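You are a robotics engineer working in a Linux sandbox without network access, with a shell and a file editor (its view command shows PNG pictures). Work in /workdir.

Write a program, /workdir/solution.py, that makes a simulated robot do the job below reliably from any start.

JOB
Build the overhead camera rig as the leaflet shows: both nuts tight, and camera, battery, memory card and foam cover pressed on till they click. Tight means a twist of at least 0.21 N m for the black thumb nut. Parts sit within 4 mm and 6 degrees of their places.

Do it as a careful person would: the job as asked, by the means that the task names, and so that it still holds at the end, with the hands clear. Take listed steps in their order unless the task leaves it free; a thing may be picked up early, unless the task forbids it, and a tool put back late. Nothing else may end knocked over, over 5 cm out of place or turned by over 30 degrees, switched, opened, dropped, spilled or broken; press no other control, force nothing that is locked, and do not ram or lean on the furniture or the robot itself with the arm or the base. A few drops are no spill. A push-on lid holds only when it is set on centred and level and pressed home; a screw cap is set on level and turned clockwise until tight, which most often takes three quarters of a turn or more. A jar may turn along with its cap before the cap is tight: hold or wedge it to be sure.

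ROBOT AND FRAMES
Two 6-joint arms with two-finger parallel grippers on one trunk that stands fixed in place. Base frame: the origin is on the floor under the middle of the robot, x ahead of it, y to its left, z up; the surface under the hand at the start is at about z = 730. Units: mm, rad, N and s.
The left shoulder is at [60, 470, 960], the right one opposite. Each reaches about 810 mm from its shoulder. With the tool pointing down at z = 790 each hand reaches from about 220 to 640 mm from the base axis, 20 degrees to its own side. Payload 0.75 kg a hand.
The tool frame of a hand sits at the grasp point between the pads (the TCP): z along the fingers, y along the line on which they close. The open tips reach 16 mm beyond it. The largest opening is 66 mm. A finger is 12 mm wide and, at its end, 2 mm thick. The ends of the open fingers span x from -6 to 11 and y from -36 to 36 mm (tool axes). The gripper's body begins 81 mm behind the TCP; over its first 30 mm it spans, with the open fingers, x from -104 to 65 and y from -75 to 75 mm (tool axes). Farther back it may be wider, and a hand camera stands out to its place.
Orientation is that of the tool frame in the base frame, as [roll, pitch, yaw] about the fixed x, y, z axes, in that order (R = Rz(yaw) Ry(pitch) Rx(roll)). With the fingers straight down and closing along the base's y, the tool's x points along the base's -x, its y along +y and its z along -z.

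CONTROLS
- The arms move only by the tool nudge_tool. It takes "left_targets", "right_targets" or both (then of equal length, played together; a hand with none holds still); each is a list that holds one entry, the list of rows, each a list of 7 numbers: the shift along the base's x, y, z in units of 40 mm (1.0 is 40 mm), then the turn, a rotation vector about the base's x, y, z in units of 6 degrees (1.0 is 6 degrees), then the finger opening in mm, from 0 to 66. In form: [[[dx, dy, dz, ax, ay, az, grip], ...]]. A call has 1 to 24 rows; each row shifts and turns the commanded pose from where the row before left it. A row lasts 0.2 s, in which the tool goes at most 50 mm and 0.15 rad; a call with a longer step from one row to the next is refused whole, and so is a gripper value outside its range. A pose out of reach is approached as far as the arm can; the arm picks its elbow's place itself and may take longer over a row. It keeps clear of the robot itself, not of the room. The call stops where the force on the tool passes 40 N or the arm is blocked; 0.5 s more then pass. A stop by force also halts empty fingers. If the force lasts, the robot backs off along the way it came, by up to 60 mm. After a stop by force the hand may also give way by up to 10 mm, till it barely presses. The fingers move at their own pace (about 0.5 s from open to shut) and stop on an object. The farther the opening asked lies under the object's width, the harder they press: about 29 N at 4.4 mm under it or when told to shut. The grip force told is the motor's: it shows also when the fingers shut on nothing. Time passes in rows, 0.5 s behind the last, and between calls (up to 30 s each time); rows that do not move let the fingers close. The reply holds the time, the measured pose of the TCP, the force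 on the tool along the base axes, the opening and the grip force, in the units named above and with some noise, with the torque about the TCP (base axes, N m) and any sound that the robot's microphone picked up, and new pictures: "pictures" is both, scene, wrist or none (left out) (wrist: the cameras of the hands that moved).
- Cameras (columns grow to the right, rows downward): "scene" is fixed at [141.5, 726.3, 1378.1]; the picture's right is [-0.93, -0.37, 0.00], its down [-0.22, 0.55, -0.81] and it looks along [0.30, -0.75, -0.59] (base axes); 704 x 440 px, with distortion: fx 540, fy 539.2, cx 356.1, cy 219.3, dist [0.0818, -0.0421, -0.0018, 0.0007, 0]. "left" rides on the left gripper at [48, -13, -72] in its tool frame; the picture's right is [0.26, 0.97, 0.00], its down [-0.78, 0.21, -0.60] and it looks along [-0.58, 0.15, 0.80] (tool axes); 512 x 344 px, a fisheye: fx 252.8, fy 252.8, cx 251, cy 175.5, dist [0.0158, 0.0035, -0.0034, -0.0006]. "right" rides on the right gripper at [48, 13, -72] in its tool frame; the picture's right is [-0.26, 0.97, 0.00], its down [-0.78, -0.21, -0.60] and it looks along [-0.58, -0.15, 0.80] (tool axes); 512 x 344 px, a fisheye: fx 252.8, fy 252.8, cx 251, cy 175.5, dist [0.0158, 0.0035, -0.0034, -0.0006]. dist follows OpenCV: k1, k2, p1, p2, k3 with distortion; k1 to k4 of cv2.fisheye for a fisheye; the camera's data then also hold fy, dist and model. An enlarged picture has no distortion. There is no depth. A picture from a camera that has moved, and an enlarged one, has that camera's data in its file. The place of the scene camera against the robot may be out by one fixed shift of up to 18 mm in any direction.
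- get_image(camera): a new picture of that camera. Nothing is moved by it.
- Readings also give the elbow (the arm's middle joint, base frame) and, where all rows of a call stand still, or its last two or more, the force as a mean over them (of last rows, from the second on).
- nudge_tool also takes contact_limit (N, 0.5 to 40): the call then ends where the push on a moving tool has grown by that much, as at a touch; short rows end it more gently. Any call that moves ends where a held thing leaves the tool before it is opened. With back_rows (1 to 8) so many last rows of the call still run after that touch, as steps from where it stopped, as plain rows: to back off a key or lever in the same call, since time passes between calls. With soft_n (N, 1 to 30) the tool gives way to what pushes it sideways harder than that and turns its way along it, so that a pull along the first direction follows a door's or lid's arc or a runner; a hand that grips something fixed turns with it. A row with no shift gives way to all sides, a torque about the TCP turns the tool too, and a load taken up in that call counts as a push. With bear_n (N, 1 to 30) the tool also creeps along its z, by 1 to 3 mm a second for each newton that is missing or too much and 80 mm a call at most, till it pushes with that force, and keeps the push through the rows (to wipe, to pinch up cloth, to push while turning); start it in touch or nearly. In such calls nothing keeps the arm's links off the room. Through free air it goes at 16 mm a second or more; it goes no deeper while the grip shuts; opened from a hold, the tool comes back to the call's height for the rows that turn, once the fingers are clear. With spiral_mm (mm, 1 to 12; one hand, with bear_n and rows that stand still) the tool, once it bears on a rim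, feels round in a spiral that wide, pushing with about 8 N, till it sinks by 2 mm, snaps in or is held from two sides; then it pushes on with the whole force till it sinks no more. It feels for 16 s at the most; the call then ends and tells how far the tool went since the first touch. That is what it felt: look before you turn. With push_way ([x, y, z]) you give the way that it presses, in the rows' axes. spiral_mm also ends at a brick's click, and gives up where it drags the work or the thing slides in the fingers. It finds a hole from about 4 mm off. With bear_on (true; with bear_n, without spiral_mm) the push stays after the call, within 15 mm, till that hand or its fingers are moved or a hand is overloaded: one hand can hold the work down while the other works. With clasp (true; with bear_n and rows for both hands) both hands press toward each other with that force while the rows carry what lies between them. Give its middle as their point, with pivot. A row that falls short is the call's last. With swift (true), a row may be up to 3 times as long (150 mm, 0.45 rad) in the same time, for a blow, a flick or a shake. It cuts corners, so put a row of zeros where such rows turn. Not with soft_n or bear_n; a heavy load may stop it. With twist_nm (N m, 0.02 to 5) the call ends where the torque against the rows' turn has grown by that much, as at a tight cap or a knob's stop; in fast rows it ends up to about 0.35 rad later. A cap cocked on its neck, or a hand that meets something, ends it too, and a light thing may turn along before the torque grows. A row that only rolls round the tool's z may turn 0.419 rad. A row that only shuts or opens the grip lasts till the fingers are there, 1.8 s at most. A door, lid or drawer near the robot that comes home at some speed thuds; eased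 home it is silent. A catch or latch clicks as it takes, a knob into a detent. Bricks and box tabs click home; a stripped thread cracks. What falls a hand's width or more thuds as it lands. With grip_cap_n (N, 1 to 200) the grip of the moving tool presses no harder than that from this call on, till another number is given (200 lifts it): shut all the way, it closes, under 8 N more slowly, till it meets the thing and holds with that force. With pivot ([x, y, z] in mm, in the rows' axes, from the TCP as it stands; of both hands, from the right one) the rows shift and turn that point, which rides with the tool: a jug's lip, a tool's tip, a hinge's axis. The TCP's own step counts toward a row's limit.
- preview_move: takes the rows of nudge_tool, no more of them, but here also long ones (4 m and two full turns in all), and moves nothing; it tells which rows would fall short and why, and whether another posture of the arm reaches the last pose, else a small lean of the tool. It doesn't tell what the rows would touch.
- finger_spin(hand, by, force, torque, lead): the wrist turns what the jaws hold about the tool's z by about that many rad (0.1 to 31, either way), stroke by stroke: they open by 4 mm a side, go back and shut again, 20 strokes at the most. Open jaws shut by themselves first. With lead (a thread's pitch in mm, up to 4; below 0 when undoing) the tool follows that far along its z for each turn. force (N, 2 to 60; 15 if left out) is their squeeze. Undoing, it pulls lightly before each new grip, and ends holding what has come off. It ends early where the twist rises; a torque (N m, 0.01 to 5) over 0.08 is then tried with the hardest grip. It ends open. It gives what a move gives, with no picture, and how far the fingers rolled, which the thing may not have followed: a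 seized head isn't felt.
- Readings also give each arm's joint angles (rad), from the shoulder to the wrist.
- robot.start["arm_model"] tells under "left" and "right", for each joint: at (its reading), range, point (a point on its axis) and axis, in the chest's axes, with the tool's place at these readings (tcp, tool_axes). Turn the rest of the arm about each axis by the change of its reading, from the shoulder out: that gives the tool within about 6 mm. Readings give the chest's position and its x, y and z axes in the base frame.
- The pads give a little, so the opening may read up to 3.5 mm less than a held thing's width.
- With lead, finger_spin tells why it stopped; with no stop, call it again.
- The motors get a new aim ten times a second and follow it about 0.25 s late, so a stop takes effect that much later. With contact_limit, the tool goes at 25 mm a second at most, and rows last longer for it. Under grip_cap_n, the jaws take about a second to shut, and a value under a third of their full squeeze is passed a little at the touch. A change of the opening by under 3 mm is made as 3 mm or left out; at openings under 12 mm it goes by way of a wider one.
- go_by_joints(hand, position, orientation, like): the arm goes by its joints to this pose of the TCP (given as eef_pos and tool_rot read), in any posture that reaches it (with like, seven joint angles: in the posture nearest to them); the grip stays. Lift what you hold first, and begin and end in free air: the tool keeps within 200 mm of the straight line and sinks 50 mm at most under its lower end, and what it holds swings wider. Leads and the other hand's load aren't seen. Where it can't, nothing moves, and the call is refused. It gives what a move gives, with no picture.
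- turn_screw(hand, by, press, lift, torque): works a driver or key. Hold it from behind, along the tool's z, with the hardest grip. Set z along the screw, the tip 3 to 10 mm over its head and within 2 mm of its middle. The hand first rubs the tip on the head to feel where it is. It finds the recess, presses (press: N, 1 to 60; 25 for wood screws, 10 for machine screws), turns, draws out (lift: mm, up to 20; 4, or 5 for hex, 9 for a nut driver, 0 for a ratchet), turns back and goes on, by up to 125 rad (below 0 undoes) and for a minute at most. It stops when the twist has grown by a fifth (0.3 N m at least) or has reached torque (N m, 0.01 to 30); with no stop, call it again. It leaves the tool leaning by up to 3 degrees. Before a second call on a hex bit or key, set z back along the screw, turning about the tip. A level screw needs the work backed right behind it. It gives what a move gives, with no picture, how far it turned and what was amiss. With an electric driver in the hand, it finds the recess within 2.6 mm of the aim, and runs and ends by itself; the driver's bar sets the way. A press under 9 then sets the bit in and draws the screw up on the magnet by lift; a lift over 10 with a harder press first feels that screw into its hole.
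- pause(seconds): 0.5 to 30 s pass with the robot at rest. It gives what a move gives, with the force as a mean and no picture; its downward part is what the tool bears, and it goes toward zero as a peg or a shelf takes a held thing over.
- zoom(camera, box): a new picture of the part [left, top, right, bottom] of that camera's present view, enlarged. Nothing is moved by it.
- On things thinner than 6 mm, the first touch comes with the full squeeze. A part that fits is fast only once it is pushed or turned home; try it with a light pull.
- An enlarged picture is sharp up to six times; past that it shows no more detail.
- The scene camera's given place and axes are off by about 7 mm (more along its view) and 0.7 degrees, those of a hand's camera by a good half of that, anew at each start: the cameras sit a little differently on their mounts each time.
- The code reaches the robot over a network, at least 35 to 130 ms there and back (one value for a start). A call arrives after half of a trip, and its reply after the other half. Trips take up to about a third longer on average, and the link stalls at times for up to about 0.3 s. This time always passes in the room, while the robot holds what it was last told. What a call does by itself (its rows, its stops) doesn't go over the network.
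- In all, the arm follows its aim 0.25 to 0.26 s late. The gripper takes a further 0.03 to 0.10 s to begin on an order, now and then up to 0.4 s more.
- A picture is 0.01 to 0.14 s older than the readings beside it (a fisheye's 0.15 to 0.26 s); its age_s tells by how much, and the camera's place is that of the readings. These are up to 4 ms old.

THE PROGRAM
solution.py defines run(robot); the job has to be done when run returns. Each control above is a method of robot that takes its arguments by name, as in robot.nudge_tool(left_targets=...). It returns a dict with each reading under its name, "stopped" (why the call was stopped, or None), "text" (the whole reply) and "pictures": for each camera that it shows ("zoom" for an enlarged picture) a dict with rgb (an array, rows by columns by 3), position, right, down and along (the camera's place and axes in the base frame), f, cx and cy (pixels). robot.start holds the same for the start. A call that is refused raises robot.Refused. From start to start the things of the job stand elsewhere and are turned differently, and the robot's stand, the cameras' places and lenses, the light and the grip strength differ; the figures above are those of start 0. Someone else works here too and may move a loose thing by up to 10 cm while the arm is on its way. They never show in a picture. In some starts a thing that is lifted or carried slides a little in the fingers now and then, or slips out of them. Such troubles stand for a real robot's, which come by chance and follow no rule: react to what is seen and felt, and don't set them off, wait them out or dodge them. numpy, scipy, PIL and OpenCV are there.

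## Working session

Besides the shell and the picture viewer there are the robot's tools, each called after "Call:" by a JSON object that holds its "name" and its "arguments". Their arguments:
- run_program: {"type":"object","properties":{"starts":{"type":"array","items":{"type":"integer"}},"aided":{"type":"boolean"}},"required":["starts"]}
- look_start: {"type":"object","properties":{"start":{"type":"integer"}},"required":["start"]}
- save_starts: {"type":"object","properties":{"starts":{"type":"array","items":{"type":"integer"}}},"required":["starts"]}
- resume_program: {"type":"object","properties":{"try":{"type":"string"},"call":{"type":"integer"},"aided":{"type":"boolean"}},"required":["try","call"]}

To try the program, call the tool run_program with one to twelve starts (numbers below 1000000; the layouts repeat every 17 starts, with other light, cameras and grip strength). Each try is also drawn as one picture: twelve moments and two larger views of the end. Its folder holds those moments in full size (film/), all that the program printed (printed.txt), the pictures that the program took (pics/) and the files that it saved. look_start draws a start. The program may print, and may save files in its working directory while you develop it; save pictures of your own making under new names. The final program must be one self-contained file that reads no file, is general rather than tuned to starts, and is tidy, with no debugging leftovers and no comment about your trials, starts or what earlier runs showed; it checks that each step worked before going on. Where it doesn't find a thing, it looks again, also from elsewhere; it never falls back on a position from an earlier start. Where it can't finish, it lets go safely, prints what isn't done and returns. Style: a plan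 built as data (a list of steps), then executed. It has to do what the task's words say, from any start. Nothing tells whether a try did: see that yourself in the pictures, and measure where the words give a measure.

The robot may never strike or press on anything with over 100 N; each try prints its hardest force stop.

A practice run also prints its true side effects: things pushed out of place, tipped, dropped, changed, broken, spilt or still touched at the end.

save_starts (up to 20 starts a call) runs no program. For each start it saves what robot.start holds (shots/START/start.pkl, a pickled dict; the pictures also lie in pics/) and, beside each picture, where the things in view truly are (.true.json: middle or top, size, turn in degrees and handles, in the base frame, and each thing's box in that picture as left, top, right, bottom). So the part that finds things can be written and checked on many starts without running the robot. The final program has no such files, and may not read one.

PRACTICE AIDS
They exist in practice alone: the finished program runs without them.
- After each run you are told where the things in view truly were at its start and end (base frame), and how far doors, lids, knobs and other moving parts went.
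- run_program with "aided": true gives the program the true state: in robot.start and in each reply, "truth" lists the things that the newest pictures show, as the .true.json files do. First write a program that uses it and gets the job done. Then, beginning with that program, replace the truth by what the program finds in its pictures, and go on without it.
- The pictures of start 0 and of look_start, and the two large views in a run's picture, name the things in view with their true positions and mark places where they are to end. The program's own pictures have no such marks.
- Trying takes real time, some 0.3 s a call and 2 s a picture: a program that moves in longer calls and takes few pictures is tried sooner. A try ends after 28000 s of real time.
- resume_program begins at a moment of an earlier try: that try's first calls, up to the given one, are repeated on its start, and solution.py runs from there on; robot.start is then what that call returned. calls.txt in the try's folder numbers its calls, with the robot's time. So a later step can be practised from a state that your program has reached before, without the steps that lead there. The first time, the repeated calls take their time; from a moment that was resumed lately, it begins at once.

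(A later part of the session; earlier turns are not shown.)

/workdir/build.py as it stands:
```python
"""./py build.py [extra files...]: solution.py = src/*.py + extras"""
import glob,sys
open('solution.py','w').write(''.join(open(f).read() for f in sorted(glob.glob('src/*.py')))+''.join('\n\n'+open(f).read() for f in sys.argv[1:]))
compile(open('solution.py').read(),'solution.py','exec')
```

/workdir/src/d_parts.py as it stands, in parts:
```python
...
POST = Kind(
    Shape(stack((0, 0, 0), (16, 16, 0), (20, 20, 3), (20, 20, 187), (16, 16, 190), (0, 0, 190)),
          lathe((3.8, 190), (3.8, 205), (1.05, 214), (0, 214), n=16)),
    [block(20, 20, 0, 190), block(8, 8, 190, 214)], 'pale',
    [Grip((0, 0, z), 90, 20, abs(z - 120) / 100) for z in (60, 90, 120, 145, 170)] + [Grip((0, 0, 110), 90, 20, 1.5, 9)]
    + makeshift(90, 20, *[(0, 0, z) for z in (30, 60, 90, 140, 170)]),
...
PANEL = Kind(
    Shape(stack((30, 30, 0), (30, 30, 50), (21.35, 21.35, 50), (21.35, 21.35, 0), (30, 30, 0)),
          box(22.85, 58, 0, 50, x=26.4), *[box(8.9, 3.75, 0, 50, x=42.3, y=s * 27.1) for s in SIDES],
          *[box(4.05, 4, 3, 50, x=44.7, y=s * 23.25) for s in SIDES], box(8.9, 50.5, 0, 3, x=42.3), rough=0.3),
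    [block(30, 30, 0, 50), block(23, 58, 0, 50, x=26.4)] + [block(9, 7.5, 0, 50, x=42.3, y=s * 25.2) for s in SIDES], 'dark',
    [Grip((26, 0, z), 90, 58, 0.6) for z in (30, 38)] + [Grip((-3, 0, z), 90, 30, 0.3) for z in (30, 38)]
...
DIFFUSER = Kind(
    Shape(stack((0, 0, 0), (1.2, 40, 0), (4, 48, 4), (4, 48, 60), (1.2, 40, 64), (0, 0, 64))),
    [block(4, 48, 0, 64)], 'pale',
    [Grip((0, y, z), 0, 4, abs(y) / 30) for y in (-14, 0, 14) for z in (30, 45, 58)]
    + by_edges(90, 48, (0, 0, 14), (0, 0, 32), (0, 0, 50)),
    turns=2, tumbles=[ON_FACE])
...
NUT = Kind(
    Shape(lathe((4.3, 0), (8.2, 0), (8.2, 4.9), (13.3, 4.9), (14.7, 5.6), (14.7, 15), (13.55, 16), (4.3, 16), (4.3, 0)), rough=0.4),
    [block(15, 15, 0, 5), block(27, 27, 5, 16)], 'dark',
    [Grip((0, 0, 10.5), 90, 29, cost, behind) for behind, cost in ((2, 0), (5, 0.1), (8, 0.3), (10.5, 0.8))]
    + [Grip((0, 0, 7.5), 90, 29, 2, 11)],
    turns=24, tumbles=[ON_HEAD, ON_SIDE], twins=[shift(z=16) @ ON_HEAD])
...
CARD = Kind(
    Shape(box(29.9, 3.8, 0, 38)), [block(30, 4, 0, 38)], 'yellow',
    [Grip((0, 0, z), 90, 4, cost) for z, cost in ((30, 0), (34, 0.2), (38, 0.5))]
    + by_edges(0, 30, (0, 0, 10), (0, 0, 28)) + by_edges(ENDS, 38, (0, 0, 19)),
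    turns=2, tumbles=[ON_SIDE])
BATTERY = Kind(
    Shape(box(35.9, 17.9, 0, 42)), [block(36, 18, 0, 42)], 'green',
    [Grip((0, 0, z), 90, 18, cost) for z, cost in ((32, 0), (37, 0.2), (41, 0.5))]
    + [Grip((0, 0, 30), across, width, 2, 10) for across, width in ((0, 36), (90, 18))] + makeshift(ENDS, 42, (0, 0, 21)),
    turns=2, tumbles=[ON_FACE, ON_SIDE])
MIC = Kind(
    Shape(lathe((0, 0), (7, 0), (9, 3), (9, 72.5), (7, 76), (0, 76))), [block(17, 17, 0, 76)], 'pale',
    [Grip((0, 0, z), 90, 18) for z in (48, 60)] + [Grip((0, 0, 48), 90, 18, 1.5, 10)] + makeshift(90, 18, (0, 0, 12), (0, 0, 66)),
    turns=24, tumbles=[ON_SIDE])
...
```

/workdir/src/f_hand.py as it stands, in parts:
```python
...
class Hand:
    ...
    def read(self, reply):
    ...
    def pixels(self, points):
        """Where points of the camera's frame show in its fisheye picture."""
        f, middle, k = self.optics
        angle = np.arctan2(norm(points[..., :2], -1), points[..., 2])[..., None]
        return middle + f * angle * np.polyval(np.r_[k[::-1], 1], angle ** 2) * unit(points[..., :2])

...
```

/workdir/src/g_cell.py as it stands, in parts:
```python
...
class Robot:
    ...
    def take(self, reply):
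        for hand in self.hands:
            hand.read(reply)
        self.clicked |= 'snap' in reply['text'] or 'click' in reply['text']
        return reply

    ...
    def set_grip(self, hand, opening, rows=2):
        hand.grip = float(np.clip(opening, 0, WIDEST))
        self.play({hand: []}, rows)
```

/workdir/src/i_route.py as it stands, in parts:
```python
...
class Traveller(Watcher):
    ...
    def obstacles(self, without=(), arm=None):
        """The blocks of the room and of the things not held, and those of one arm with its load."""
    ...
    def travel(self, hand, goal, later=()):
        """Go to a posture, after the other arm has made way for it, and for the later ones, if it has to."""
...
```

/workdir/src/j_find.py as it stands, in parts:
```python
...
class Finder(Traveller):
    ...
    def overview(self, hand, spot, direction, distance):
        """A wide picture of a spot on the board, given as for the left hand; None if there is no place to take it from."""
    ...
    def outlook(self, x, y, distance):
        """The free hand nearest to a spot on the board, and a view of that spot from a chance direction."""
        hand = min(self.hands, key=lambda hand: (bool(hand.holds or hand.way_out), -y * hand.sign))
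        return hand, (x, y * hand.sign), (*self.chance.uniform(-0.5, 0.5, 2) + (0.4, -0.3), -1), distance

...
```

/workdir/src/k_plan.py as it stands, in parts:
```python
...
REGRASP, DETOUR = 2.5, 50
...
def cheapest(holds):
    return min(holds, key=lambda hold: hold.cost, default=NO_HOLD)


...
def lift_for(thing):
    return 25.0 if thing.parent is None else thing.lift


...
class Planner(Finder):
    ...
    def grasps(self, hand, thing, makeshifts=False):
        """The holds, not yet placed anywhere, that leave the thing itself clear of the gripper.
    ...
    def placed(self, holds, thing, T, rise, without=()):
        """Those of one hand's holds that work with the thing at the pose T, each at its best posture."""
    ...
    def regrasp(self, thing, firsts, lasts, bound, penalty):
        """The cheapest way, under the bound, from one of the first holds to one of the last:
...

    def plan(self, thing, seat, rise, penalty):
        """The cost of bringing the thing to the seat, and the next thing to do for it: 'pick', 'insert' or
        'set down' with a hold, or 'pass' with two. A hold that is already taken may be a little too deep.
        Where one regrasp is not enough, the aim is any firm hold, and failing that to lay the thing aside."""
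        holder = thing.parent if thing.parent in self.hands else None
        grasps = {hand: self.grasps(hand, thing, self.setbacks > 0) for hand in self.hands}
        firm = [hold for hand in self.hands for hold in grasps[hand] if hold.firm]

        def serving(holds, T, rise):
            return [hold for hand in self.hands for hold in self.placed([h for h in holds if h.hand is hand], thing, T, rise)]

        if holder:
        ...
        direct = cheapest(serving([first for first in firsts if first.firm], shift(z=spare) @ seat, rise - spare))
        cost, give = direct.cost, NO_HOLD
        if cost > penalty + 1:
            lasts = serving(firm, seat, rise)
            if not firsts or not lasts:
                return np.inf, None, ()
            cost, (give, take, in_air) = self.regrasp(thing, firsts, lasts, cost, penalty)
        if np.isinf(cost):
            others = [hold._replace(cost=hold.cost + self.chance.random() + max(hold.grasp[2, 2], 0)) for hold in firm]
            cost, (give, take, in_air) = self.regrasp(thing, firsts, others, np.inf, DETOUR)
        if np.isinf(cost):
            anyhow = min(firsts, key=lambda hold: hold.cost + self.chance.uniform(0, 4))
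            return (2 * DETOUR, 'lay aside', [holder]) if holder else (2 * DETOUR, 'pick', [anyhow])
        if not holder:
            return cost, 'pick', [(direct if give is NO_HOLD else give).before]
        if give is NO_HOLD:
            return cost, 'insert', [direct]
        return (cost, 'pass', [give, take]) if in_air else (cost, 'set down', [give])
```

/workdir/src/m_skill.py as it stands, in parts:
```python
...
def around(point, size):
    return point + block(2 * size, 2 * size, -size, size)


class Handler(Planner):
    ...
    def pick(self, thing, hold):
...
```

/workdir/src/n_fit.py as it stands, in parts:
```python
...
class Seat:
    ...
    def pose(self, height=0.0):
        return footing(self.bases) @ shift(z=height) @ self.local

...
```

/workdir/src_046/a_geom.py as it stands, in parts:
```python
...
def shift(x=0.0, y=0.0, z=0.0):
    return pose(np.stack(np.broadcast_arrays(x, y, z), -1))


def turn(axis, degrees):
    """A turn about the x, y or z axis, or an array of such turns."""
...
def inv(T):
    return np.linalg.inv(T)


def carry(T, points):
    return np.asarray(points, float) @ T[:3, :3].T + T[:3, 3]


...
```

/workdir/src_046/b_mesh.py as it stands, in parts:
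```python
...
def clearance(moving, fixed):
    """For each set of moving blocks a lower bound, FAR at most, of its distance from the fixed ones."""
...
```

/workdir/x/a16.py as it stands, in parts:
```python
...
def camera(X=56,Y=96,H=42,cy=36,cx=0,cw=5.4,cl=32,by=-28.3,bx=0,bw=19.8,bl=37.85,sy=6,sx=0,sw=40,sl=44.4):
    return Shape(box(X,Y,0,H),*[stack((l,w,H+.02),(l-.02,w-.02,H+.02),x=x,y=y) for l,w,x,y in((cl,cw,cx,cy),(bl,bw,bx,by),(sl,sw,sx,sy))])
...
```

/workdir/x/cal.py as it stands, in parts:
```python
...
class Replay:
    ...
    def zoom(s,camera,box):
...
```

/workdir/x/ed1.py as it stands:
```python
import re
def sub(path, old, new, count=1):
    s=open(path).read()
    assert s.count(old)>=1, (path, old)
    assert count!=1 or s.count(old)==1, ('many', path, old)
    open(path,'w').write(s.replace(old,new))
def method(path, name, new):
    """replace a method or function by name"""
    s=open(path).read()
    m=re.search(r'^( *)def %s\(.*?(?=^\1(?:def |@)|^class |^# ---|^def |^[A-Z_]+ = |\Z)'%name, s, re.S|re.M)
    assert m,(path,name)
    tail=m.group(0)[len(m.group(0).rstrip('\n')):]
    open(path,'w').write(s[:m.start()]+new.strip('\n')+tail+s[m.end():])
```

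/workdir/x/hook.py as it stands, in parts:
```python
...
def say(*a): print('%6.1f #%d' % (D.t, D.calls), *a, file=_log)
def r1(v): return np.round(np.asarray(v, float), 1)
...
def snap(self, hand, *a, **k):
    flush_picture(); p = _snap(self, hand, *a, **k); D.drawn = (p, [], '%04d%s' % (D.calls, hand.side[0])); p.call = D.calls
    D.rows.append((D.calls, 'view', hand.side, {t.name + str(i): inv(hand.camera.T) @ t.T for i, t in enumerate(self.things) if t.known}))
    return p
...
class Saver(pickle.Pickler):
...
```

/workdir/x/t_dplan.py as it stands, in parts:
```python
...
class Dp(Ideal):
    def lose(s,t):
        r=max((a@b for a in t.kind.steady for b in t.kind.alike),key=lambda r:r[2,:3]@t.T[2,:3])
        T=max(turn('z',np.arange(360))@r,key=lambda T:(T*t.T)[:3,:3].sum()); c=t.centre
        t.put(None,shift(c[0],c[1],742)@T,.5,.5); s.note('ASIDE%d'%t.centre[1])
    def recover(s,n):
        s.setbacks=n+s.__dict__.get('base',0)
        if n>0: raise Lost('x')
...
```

```bash
cd /workdir && cat > x/ed2.py <<'E'
exec(open('x/ed1.py').read())
K='src/k_plan.py'
sub(K,'''            others = [hold._replace(cost=hold.cost + self.chance.random() + max(hold.grasp[2, 2], 0)) for hold in firm]
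            cost, (give, take, in_air) = self.regrasp(thing, firsts, others, np.inf, DETOUR)
''','''            cost, (give, take, in_air) = self.detour(thing, firsts, firm, lasts)
''')
sub(K,'''    def plan(self''','''    def detour(self, thing, firsts, firm, lasts):
        """A regrasp to one of the firm holds, if possible to one from which a further regrasp leads to one of the last."""
        for _ in range(8):
            others = [hold._replace(cost=hold.cost + self.chance.uniform(0, 2) + max(hold.grasp[2, 2], 0)) for hold in firm]
            cost, (give, take, in_air) = self.regrasp(thing, firsts, others, np.inf, DETOUR)
            if not in_air or self.regrasp(thing, [take.before], lasts, DETOUR, 0)[0] < DETOUR:
                break
        return cost, (give, take, in_air)

    def plan(self''')
sub(K,"the aim is any firm hold, and failing that to lay the thing aside.","it takes a detour, and failing that the thing is laid aside.")
E
./py x/ed2.py && ./py build.py && (timeout 300 ./py x/t_dplan.py 12 5 diffuser > x/o1.txt 2>&1 &) ; cd /workdir; timeout 300 ./py x/t_dplan.py 8 5 diffuser > x/o2.txt 2>&1; sleep 10;  cat x/o1.txt x/o2.txt | sed 's/\[no way.*\]//' | cut -c1-150
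cat > x/scatter.py <<'E'
def extra(rig):
    rng = np.random.default_rng(int(abs(rig.robot.start['left_eef_pos'][0]) * 10))
    kinds = [POST, POST, DIFFUSER, DIFFUSER, MIC, CARD, BATTERY, PANEL, PANEL, NUT]
    todo = []
    for kind in kinds: todo.append(next(t for t in rig.things if t.kind is kind and t not in todo))
    for t in todo:
        try:
            rig.recover(0)
            hold = cheapest(h for hand in rig.hands for h in rig.placed(rig.grasps(hand, t), t, t.T, lift_for(t)))
            rig.pick(t, hold); hand = hold.hand
            for _ in range(200):
                goal = rig.board.T @ shift(rng.uniform(-130, 40), hand.sign * rng.uniform(0, 330), rng.uniform(40, 170))
                T = pose(goal[:3, 3], t.T[:3, :3]); T = T @ turn('z', rng.uniform(-40, 40)) @ turn('x', rng.uniform(-15, 15))
                hs_ = rig.placed([hand.hold._replace(cost=0.0, grasp=inv(t.local))], t, T, 5)
                if hs_ and clearance(carry(T, t.kind.blocks)[None], rig.obstacles([t]))[0] > 25: break
            rig.travel(hand, hs_[0].q[0]); say('DROP', t.name, r1(t.centre))
            rig.lose(t); hand.holds = None; rig.set_grip(hand, 66, 8)
        except Exception as e: say('FAILED', t.name, e)
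    shots = []
    for x, y in [(-90, 250), (-90, -250), (20, 200), (20, -200), (-60, 60), (-60, -60), (-40, 330), (-40, -330)]:
        try:
            hand, *view = rig.outlook(x, y, 300)
            if rig.overview(hand, *view) is None: continue
            r = rig.robot.zoom(camera=hand.side, box=[86, 2, 426, 342]); truth = r.get('truth', [])
            near = []
            for u in truth:
                c = np.array(u['centre'], float)
                if c[2] < 790 and any(n in u['name'] for n in ('post', 'diffuser', 'micro', 'card', 'battery', 'panel', 'nut')):
                    px = hand.pixels(carry(inv(hand.camera.T), c))
                    if (px > 10).all() and (px < hand.view_size - 10).all():
                        p = rig.snap(hand, around(c, 0.5 * max(u['size']) + 6)); near.append((u['name'], c, p.rgb, p.f, p.middle, hand.camera.T))
            b = io.BytesIO(); Saver(b).dump((rig, 0, 0, 0))
            shots.append((hand.side, b.getvalue(), r['pictures']['zoom'], truth, near))
        except Exception as e: say('FAILED scan', e)
    pickle.dump(shots, open('shots.pkl', 'wb'))
E
echo '{"until": 1}' > opt.json; ./py build.py x/hook.py x/scatter.py
```

```text
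left diffuser    rest0 at [ 383. -199.  744.] foot [-146. -169.] 17s: r90 ~l15 ~r98 ~l-75 c0.3
left diffuser    rest0 at [ 425. -251.  744.] foot [-104. -221.] 2s: r90 ~l68 c0.4
left diffuser    rest0 at [ 409. -291.  744.] foot [-120. -260.] 2s: r-90 ~l60 c0.5
left diffuser    rest0 at [521. -80. 754.] foot [ -8. -50.] 0s:  LOST
left diffuser    rest0 at [401. 187. 744.] foot [-129.  218.] 40s: l90 ~r8 ~l105 ~r75 ~l45 ~r38 ~l75 c0.3
right diffuser   rest0 at [557.  54. 754.] foot [28. 85.] 0s:  LOST
right diffuser   rest0 at [503.  23. 754.] foot [-26.  53.] 0s:  LOST
right diffuser   rest0 at [561. 312. 744.] foot [ 32. 343.] 2s: l-90 ~r60 c0.5
right diffuser   rest0 at [382. -91. 744.] foot [-148.  -60.] 0s:  LOST
right diffuser   rest0 at [ 412. -250.  744.] foot [-117. -220.] 26s: r90 ~l-15 ~r90 ~l30 ~r83 c0.2
left diffuser    rest0 at [496.  28. 754.] foot [-34.  58.] 16s: r-65 ~l23 ~r83 ~l83 c0.3
left diffuser    rest0 at [524. -50. 754.] foot [ -5. -20.] 0s:  LOST
left diffuser    rest0 at [ 425. -342.  744.] foot [-104. -312.] 29s: r65 ~l135 ~r53 ASIDE-220 r-90 ~l60 c0.5
left diffuser    rest0 at [487. 326. 744.] foot [-43. 356.] 0s:  LOST
left diffuser    rest0 at [626.  65. 744.] foot [96. 95.] 0s:  LOST
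right diffuser   rest0 at [ 479. -273.  744.] foot [ -51. -243.] 33s: r90 ~l15 ~r75 ~l38 ~r75 c0.3
right diffuser   rest0 at [530. 312. 744.] foot [  1. 342.] 3s: l-90 ~r60 c0.5
right diffuser   rest0 at [381. 226. 744.] foot [-149.  256.] 18s: l83 ~r8 ~l90 ~r83 c0.2
right diffuser   rest0 at [ 461. -253.  744.] foot [ -68. -223.] 0s:  LOST
right diffuser   rest0 at [553. 208. 744.] foot [ 24. 239.] 2s: l-82 ~r60 c0.5
```

Call:
{"name": "run_program", "arguments": {"starts": [100,102,108,110,115,119], "aided": true}}

```text
start 100: the program ran to its end; ended at 235 s after 209 calls; force stops 0; side effects: og post1 on the floor; picture: runs/047_start100/film.png
truly, at the start (base frame, mm): rig foot middle [576.0, -67.0, 769.0], turned -95.0 degrees; rig post middle [590.0, 275.0, 854.0], turned -90.0 degrees; spacer sleeve middle [297.0, -28.0, 760.0], turned -108.0 degrees; light panel middle [473.0, 208.0, 767.0], turned 102.0 degrees; diffuser middle [365.0, 297.0, 778.0], turned -90.0 degrees; rig post middle [589.0, 195.0, 854.0], turned -90.0 degrees; spacer sleeve middle [290.0, 86.0, 760.0], turned 15.0 degrees; light panel middle [455.0, 326.0, 767.0], turned 180.0 degrees; diffuser middle [365.0, 247.0, 778.0], turned -90.0 degrees; camera bridge middle [368.0, -54.0, 769.0], turned -90.0 degrees; camera lens middle [402.0, -321.0, 773.0], turned 180.0 degrees; microphone middle [587.0, -295.0, 784.0], turned -90.0 degrees; black thumb nut middle [295.0, -262.0, 750.0], turned 117.0 degrees; black thumb nut middle [297.0, -324.0, 750.0], turned -12.0 degrees; film camera middle [484.0, -427.0, 763.0], turned -54.0 degrees; camera battery middle [586.0, -395.0, 771.0], turned -90.0 degrees
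truly, at the end (base frame, mm): rig foot middle [576.0, -67.0, 769.0], turned -95.0 degrees; rig post middle [530.0, 194.0, 752.0], turned 169.0 degrees; spacer sleeve middle [297.0, -28.0, 760.0], turned -108.0 degrees; light panel middle [399.0, 284.0, 803.0], turned 122.0 degrees; diffuser middle [362.0, 313.0, 778.0], turned -87.0 degrees; rig post middle [-73.0, 973.0, 10.0], turned -126.0 degrees; spacer sleeve middle [290.0, 86.0, 760.0], turned 15.0 degrees; light panel middle [455.0, 325.0, 767.0], turned 180.0 degrees; diffuser middle [364.0, 261.0, 778.0], turned -87.0 degrees; camera bridge middle [368.0, -54.0, 769.0], turned -90.0 degrees; camera lens middle [402.0, -321.0, 773.0], turned 180.0 degrees; microphone middle [588.0, -295.0, 784.0], turned -90.0 degrees; black thumb nut middle [344.0, -54.0, 772.0], turned 163.0 degrees; black thumb nut middle [297.0, -324.0, 750.0], turned -12.0 degrees; film camera middle [484.0, -427.0, 763.0], turned -54.0 degrees; camera battery middle [464.0, -31.0, 751.0], turned 97.0 degrees

start 102: the program ran to its end; ended at 269 s after 220 calls; force stops 0; side effects: none; picture: runs/047_start102/film.png
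truly, at the start (base frame, mm): rig foot middle [506.0, -33.0, 769.0], turned 89.0 degrees; rig post middle [574.0, 312.0, 854.0], turned -89.0 degrees; spacer sleeve middle [391.0, 206.0, 760.0], turned -89.0 degrees; light panel middle [458.0, 220.0, 767.0], turned -21.0 degrees; diffuser middle [348.0, 328.0, 778.0], turned -89.0 degrees; rig post middle [575.0, 232.0, 854.0], turned -89.0 degrees; spacer sleeve middle [275.0, 187.0, 760.0], turned 23.0 degrees; light panel middle [457.0, 325.0, 767.0], turned -101.0 degrees; diffuser middle [349.0, 278.0, 778.0], turned -89.0 degrees; camera bridge middle [361.0, -22.0, 769.0], turned -89.0 degrees; camera lens middle [480.0, -255.0, 773.0], turned -89.0 degrees; microphone middle [586.0, -258.0, 784.0], turned -89.0 degrees; black thumb nut middle [309.0, -400.0, 750.0], turned -77.0 degrees; black thumb nut middle [533.0, -407.0, 750.0], turned 0.0 degrees; film camera middle [436.0, -369.0, 763.0], turned -119.0 degrees; camera battery middle [588.0, -358.0, 771.0], turned -89.0 degrees
truly, at the end (base frame, mm): rig foot middle [506.0, -33.0, 769.0], turned 89.0 degrees; rig post middle [419.0, 236.0, 752.0], turned -173.0 degrees; spacer sleeve middle [396.0, 185.0, 760.0], turned -94.0 degrees; light panel middle [472.0, 222.0, 767.0], turned -28.0 degrees; diffuser middle [352.0, 231.0, 744.0], turned 134.0 degrees; rig post middle [413.0, 277.0, 772.0], turned -166.0 degrees; spacer sleeve middle [185.0, 34.0, 61.0], turned -70.0 degrees; light panel middle [299.0, 199.0, 769.0], turned 37.0 degrees; diffuser middle [456.0, 286.0, 744.0], turned -94.0 degrees; camera bridge middle [360.0, -22.0, 769.0], turned -89.0 degrees; camera lens middle [480.0, -255.0, 773.0], turned -89.0 degrees; microphone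 middle [331.0, -277.0, 780.0], turned 20.0 degrees; black thumb nut middle [309.0, -400.0, 750.0], turned -77.0 degrees; black thumb nut middle [448.0, -298.0, 750.0], turned -111.0 degrees; film camera middle [436.0, -369.0, 763.0], turned -119.0 degrees; camera battery middle [422.0, -57.0, 768.0], turned -71.0 degrees

start 108: the program ran to its end; ended at 234 s after 198 calls; force stops 1, the hardest at 45 N; side effects: none; picture: runs/047_start108/film.png
truly, at the start (base frame, mm): rig foot middle [518.0, -20.0, 769.0], turned -90.0 degrees; rig post middle [588.0, 310.0, 854.0], turned -90.0 degrees; spacer sleeve middle [318.0, 392.0, 754.0], turned -133.0 degrees; light panel middle [502.0, 205.0, 767.0], turned -173.0 degrees; diffuser middle [363.0, 331.0, 778.0], turned -90.0 degrees; rig post middle [588.0, 230.0, 854.0], turned -90.0 degrees; spacer sleeve middle [294.0, -23.0, 760.0], turned -150.0 degrees; light panel middle [423.0, 404.0, 761.0], turned -90.0 degrees; diffuser middle [363.0, 281.0, 778.0], turned -90.0 degrees; camera bridge middle [368.0, -20.0, 769.0], turned -90.0 degrees; camera lens middle [491.0, -254.0, 773.0], turned -94.0 degrees; microphone middle [588.0, -260.0, 784.0], turned -90.0 degrees; black thumb nut middle [289.0, -271.0, 750.0], turned -12.0 degrees; black thumb nut middle [399.0, -258.0, 750.0], turned 170.0 degrees; film camera middle [473.0, -355.0, 763.0], turned 0.0 degrees; camera battery middle [588.0, -360.0, 771.0], turned -90.0 degrees
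truly, at the end (base frame, mm): rig foot middle [518.0, -20.0, 769.0], turned -90.0 degrees; rig post middle [360.0, 187.0, 752.0], turned 1.0 degrees; spacer sleeve middle [318.0, 392.0, 754.0], turned -133.0 degrees; light panel middle [561.0, 328.0, 767.0], turned -159.0 degrees; diffuser middle [361.0, 324.0, 778.0], turned -89.0 degrees; rig post middle [442.0, 269.0, 794.0], turned -90.0 degrees; spacer sleeve middle [294.0, -23.0, 760.0], turned -150.0 degrees; light panel middle [417.0, 61.0, 771.0], turned -56.0 degrees; diffuser middle [360.0, 274.0, 778.0], turned -89.0 degrees; camera bridge middle [367.0, -20.0, 769.0], turned -90.0 degrees; camera lens middle [414.0, -220.0, 773.0], turned -82.0 degrees; microphone middle [412.0, -180.0, 751.0], turned 136.0 degrees; black thumb nut middle [289.0, -271.0, 750.0], turned -12.0 degrees; black thumb nut middle [399.0, -258.0, 750.0], turned 170.0 degrees; film camera middle [473.0, -355.0, 763.0], turned 0.0 degrees; camera battery middle [435.0, -137.0, 760.0], turned -85.0 degrees

start 110: the program ran to its end; ended at 225 s after 195 calls; force stops 0; side effects: none; picture: runs/047_start110/film.png
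truly, at the start (base frame, mm): rig foot middle [568.0, -20.0, 769.0], turned -90.0 degrees; rig post middle [638.0, 310.0, 854.0], turned -90.0 degrees; spacer sleeve middle [412.0, 212.0, 760.0], turned 26.0 degrees; light panel middle [542.0, 225.0, 767.0], turned -180.0 degrees; diffuser middle [413.0, 331.0, 778.0], turned -90.0 degrees; rig post middle [638.0, 230.0, 854.0], turned -90.0 degrees; spacer sleeve middle [343.0, 27.0, 760.0], turned 100.0 degrees; light panel middle [542.0, 315.0, 767.0], turned -180.0 degrees; diffuser middle [413.0, 281.0, 778.0], turned -90.0 degrees; camera bridge middle [418.0, -20.0, 769.0], turned -90.0 degrees; camera lens middle [532.0, -255.0, 773.0], turned -90.0 degrees; microphone middle [638.0, -260.0, 784.0], turned -90.0 degrees; black thumb nut middle [502.0, -427.0, 738.0], turned 18.0 degrees; black thumb nut middle [385.0, -284.0, 750.0], turned -139.0 degrees; film camera middle [523.0, -355.0, 763.0], turned 0.0 degrees; camera battery middle [638.0, -360.0, 771.0], turned -90.0 degrees
truly, at the end (base frame, mm): rig foot middle [568.0, -20.0, 769.0], turned -90.0 degrees; rig post middle [429.0, 182.0, 752.0], turned 12.0 degrees; spacer sleeve middle [412.0, 212.0, 760.0], turned 26.0 degrees; light panel middle [592.0, 321.0, 767.0], turned 118.0 degrees; diffuser middle [413.0, 331.0, 778.0], turned -90.0 degrees; rig post middle [462.0, 280.0, 804.0], turned -90.0 degrees; spacer sleeve middle [343.0, 27.0, 760.0], turned 100.0 degrees; light panel middle [546.0, 383.0, 764.0], turned -168.0 degrees; diffuser middle [412.0, 281.0, 778.0], turned -90.0 degrees; camera bridge middle [418.0, -20.0, 769.0], turned -90.0 degrees; camera lens middle [532.0, -255.0, 773.0], turned -90.0 degrees; microphone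 middle [348.0, -308.0, 751.0], turned -117.0 degrees; black thumb nut middle [502.0, -427.0, 738.0], turned 18.0 degrees; black thumb nut middle [431.0, -76.0, 772.0], turned 88.0 degrees; film camera middle [523.0, -355.0, 763.0], turned 0.0 degrees; camera battery middle [528.0, -68.0, 773.0], turned -102.0 degrees

start 115: the program ran to its end; ended at 262 s after 218 calls; force stops 0; side effects: og diffuser1 on the floor; picture: runs/047_start115/film.png
truly, at the start (base frame, mm): rig foot middle [564.0, -63.0, 769.0], turned -97.0 degrees; rig post middle [577.0, 261.0, 854.0], turned -89.0 degrees; spacer sleeve middle [285.0, 305.0, 760.0], turned 99.0 degrees; light panel middle [482.0, 174.0, 767.0], turned -179.0 degrees; diffuser middle [351.0, 278.0, 778.0], turned -89.0 degrees; rig post middle [578.0, 181.0, 854.0], turned -89.0 degrees; spacer sleeve middle [328.0, 155.0, 760.0], turned -89.0 degrees; light panel middle [481.0, 264.0, 767.0], turned -179.0 degrees; diffuser middle [352.0, 228.0, 778.0], turned -89.0 degrees; camera bridge middle [361.0, -72.0, 769.0], turned -89.0 degrees; camera lens middle [509.0, -326.0, 773.0], turned 9.0 degrees; microphone middle [584.0, -309.0, 784.0], turned -89.0 degrees; black thumb nut middle [413.0, -292.0, 750.0], turned -175.0 degrees; black thumb nut middle [325.0, -343.0, 750.0], turned -26.0 degrees; film camera middle [496.0, -479.0, 760.0], turned -61.0 degrees; camera battery middle [585.0, -409.0, 771.0], turned -89.0 degrees
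truly, at the end (base frame, mm): rig foot middle [564.0, -63.0, 769.0], turned -97.0 degrees; rig post middle [342.0, 176.0, 752.0], turned -109.0 degrees; spacer sleeve middle [285.0, 305.0, 760.0], turned 99.0 degrees; light panel middle [358.0, -7.0, 791.0], turned -152.0 degrees; diffuser middle [488.0, 187.0, 744.0], turned -82.0 degrees; rig post middle [396.0, 287.0, 752.0], turned 2.0 degrees; spacer sleeve middle [312.0, 153.0, 760.0], turned -56.0 degrees; light panel middle [358.0, 17.0, 839.0], turned -167.0 degrees; diffuser middle [281.0, 380.0, 2.0], turned 137.0 degrees; camera bridge middle [361.0, -72.0, 769.0], turned -89.0 degrees; camera lens middle [463.0, -366.0, 773.0], turned 15.0 degrees; microphone middle [459.0, -279.0, 780.0], turned 171.0 degrees; black thumb nut middle [413.0, -292.0, 750.0], turned -175.0 degrees; black thumb nut middle [353.0, -72.0, 755.0], turned 111.0 degrees; film camera middle [496.0, -479.0, 760.0], turned -61.0 degrees; camera battery middle [440.0, -221.0, 751.0], turned 19.0 degrees

start 119: the program ran to its end; ended at 261 s after 230 calls; force stops 0; side effects: none; picture: runs/047_start119/film.png
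truly, at the start (base frame, mm): rig foot middle [506.0, -33.0, 769.0], turned 89.0 degrees; rig post middle [574.0, 312.0, 854.0], turned -89.0 degrees; spacer sleeve middle [391.0, 206.0, 760.0], turned -89.0 degrees; light panel middle [458.0, 220.0, 767.0], turned -21.0 degrees; diffuser middle [348.0, 328.0, 778.0], turned -89.0 degrees; rig post middle [575.0, 232.0, 854.0], turned -89.0 degrees; spacer sleeve middle [275.0, 187.0, 760.0], turned 23.0 degrees; light panel middle [457.0, 325.0, 767.0], turned -101.0 degrees; diffuser middle [349.0, 278.0, 778.0], turned -89.0 degrees; camera bridge middle [361.0, -22.0, 769.0], turned -89.0 degrees; camera lens middle [480.0, -255.0, 773.0], turned -89.0 degrees; microphone middle [586.0, -258.0, 784.0], turned -89.0 degrees; black thumb nut middle [309.0, -400.0, 750.0], turned -77.0 degrees; black thumb nut middle [533.0, -407.0, 750.0], turned 0.0 degrees; film camera middle [436.0, -369.0, 763.0], turned -119.0 degrees; camera battery middle [588.0, -358.0, 771.0], turned -89.0 degrees
truly, at the end (base frame, mm): rig foot middle [506.0, -33.0, 769.0], turned 89.0 degrees; rig post middle [410.0, 236.0, 769.0], turned 29.0 degrees; spacer sleeve middle [388.0, 206.0, 760.0], turned -86.0 degrees; light panel middle [464.0, 224.0, 767.0], turned -23.0 degrees; diffuser middle [305.0, 143.0, 744.0], turned 144.0 degrees; rig post middle [479.0, 128.0, 762.0], turned -14.0 degrees; spacer sleeve middle [275.0, 187.0, 760.0], turned 23.0 degrees; light panel middle [419.0, 195.0, 801.0], turned -86.0 degrees; diffuser middle [402.0, 105.0, 753.0], turned 2.0 degrees; camera bridge middle [361.0, -22.0, 769.0], turned -89.0 degrees; camera lens middle [479.0, -255.0, 773.0], turned -89.0 degrees; microphone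 middle [423.0, 35.0, 751.0], turned -13.0 degrees; black thumb nut middle [309.0, -400.0, 750.0], turned -77.0 degrees; film camera middle [436.0, -369.0, 763.0], turned -119.0 degrees; camera battery middle [487.0, -17.0, 761.0], turned -43.0 degrees; foam cover middle [294.0, -348.0, 761.0], turned 156.0 degrees
```

```bash
cd /workdir && ls && wc -l src/* && cat opt.json && cat build.py
```

```text
build.py
dev.py
montage.py
opt.json
pics
py
runs
shots
solution.py
src
src_046
start0
v
x
zm.py
    87 src/a_geom.py
   138 src/b_mesh.py
   238 src/c_pic.py
   184 src/d_parts.py
   122 src/e_belief.py
   259 src/f_hand.py
   104 src/g_cell.py
    94 src/h_look.py
   161 src/i_route.py
   222 src/j_find.py
   214 src/k_plan.py
   239 src/m_skill.py
   324 src/n_fit.py
    25 src/y_steps.py
    28 src/z_run.py
  2439 total
{"until": 1}
"""./py build.py [extra files...]: solution.py = src/*.py + extras"""
import glob,sys
open('solution.py','w').write(''.join(open(f).read() for f in sorted(glob.glob('src/*.py')))+''.join('\n\n'+open(f).read() for f in sys.argv[1:]))
compile(open('solution.py').read(),'solution.py','exec')
```

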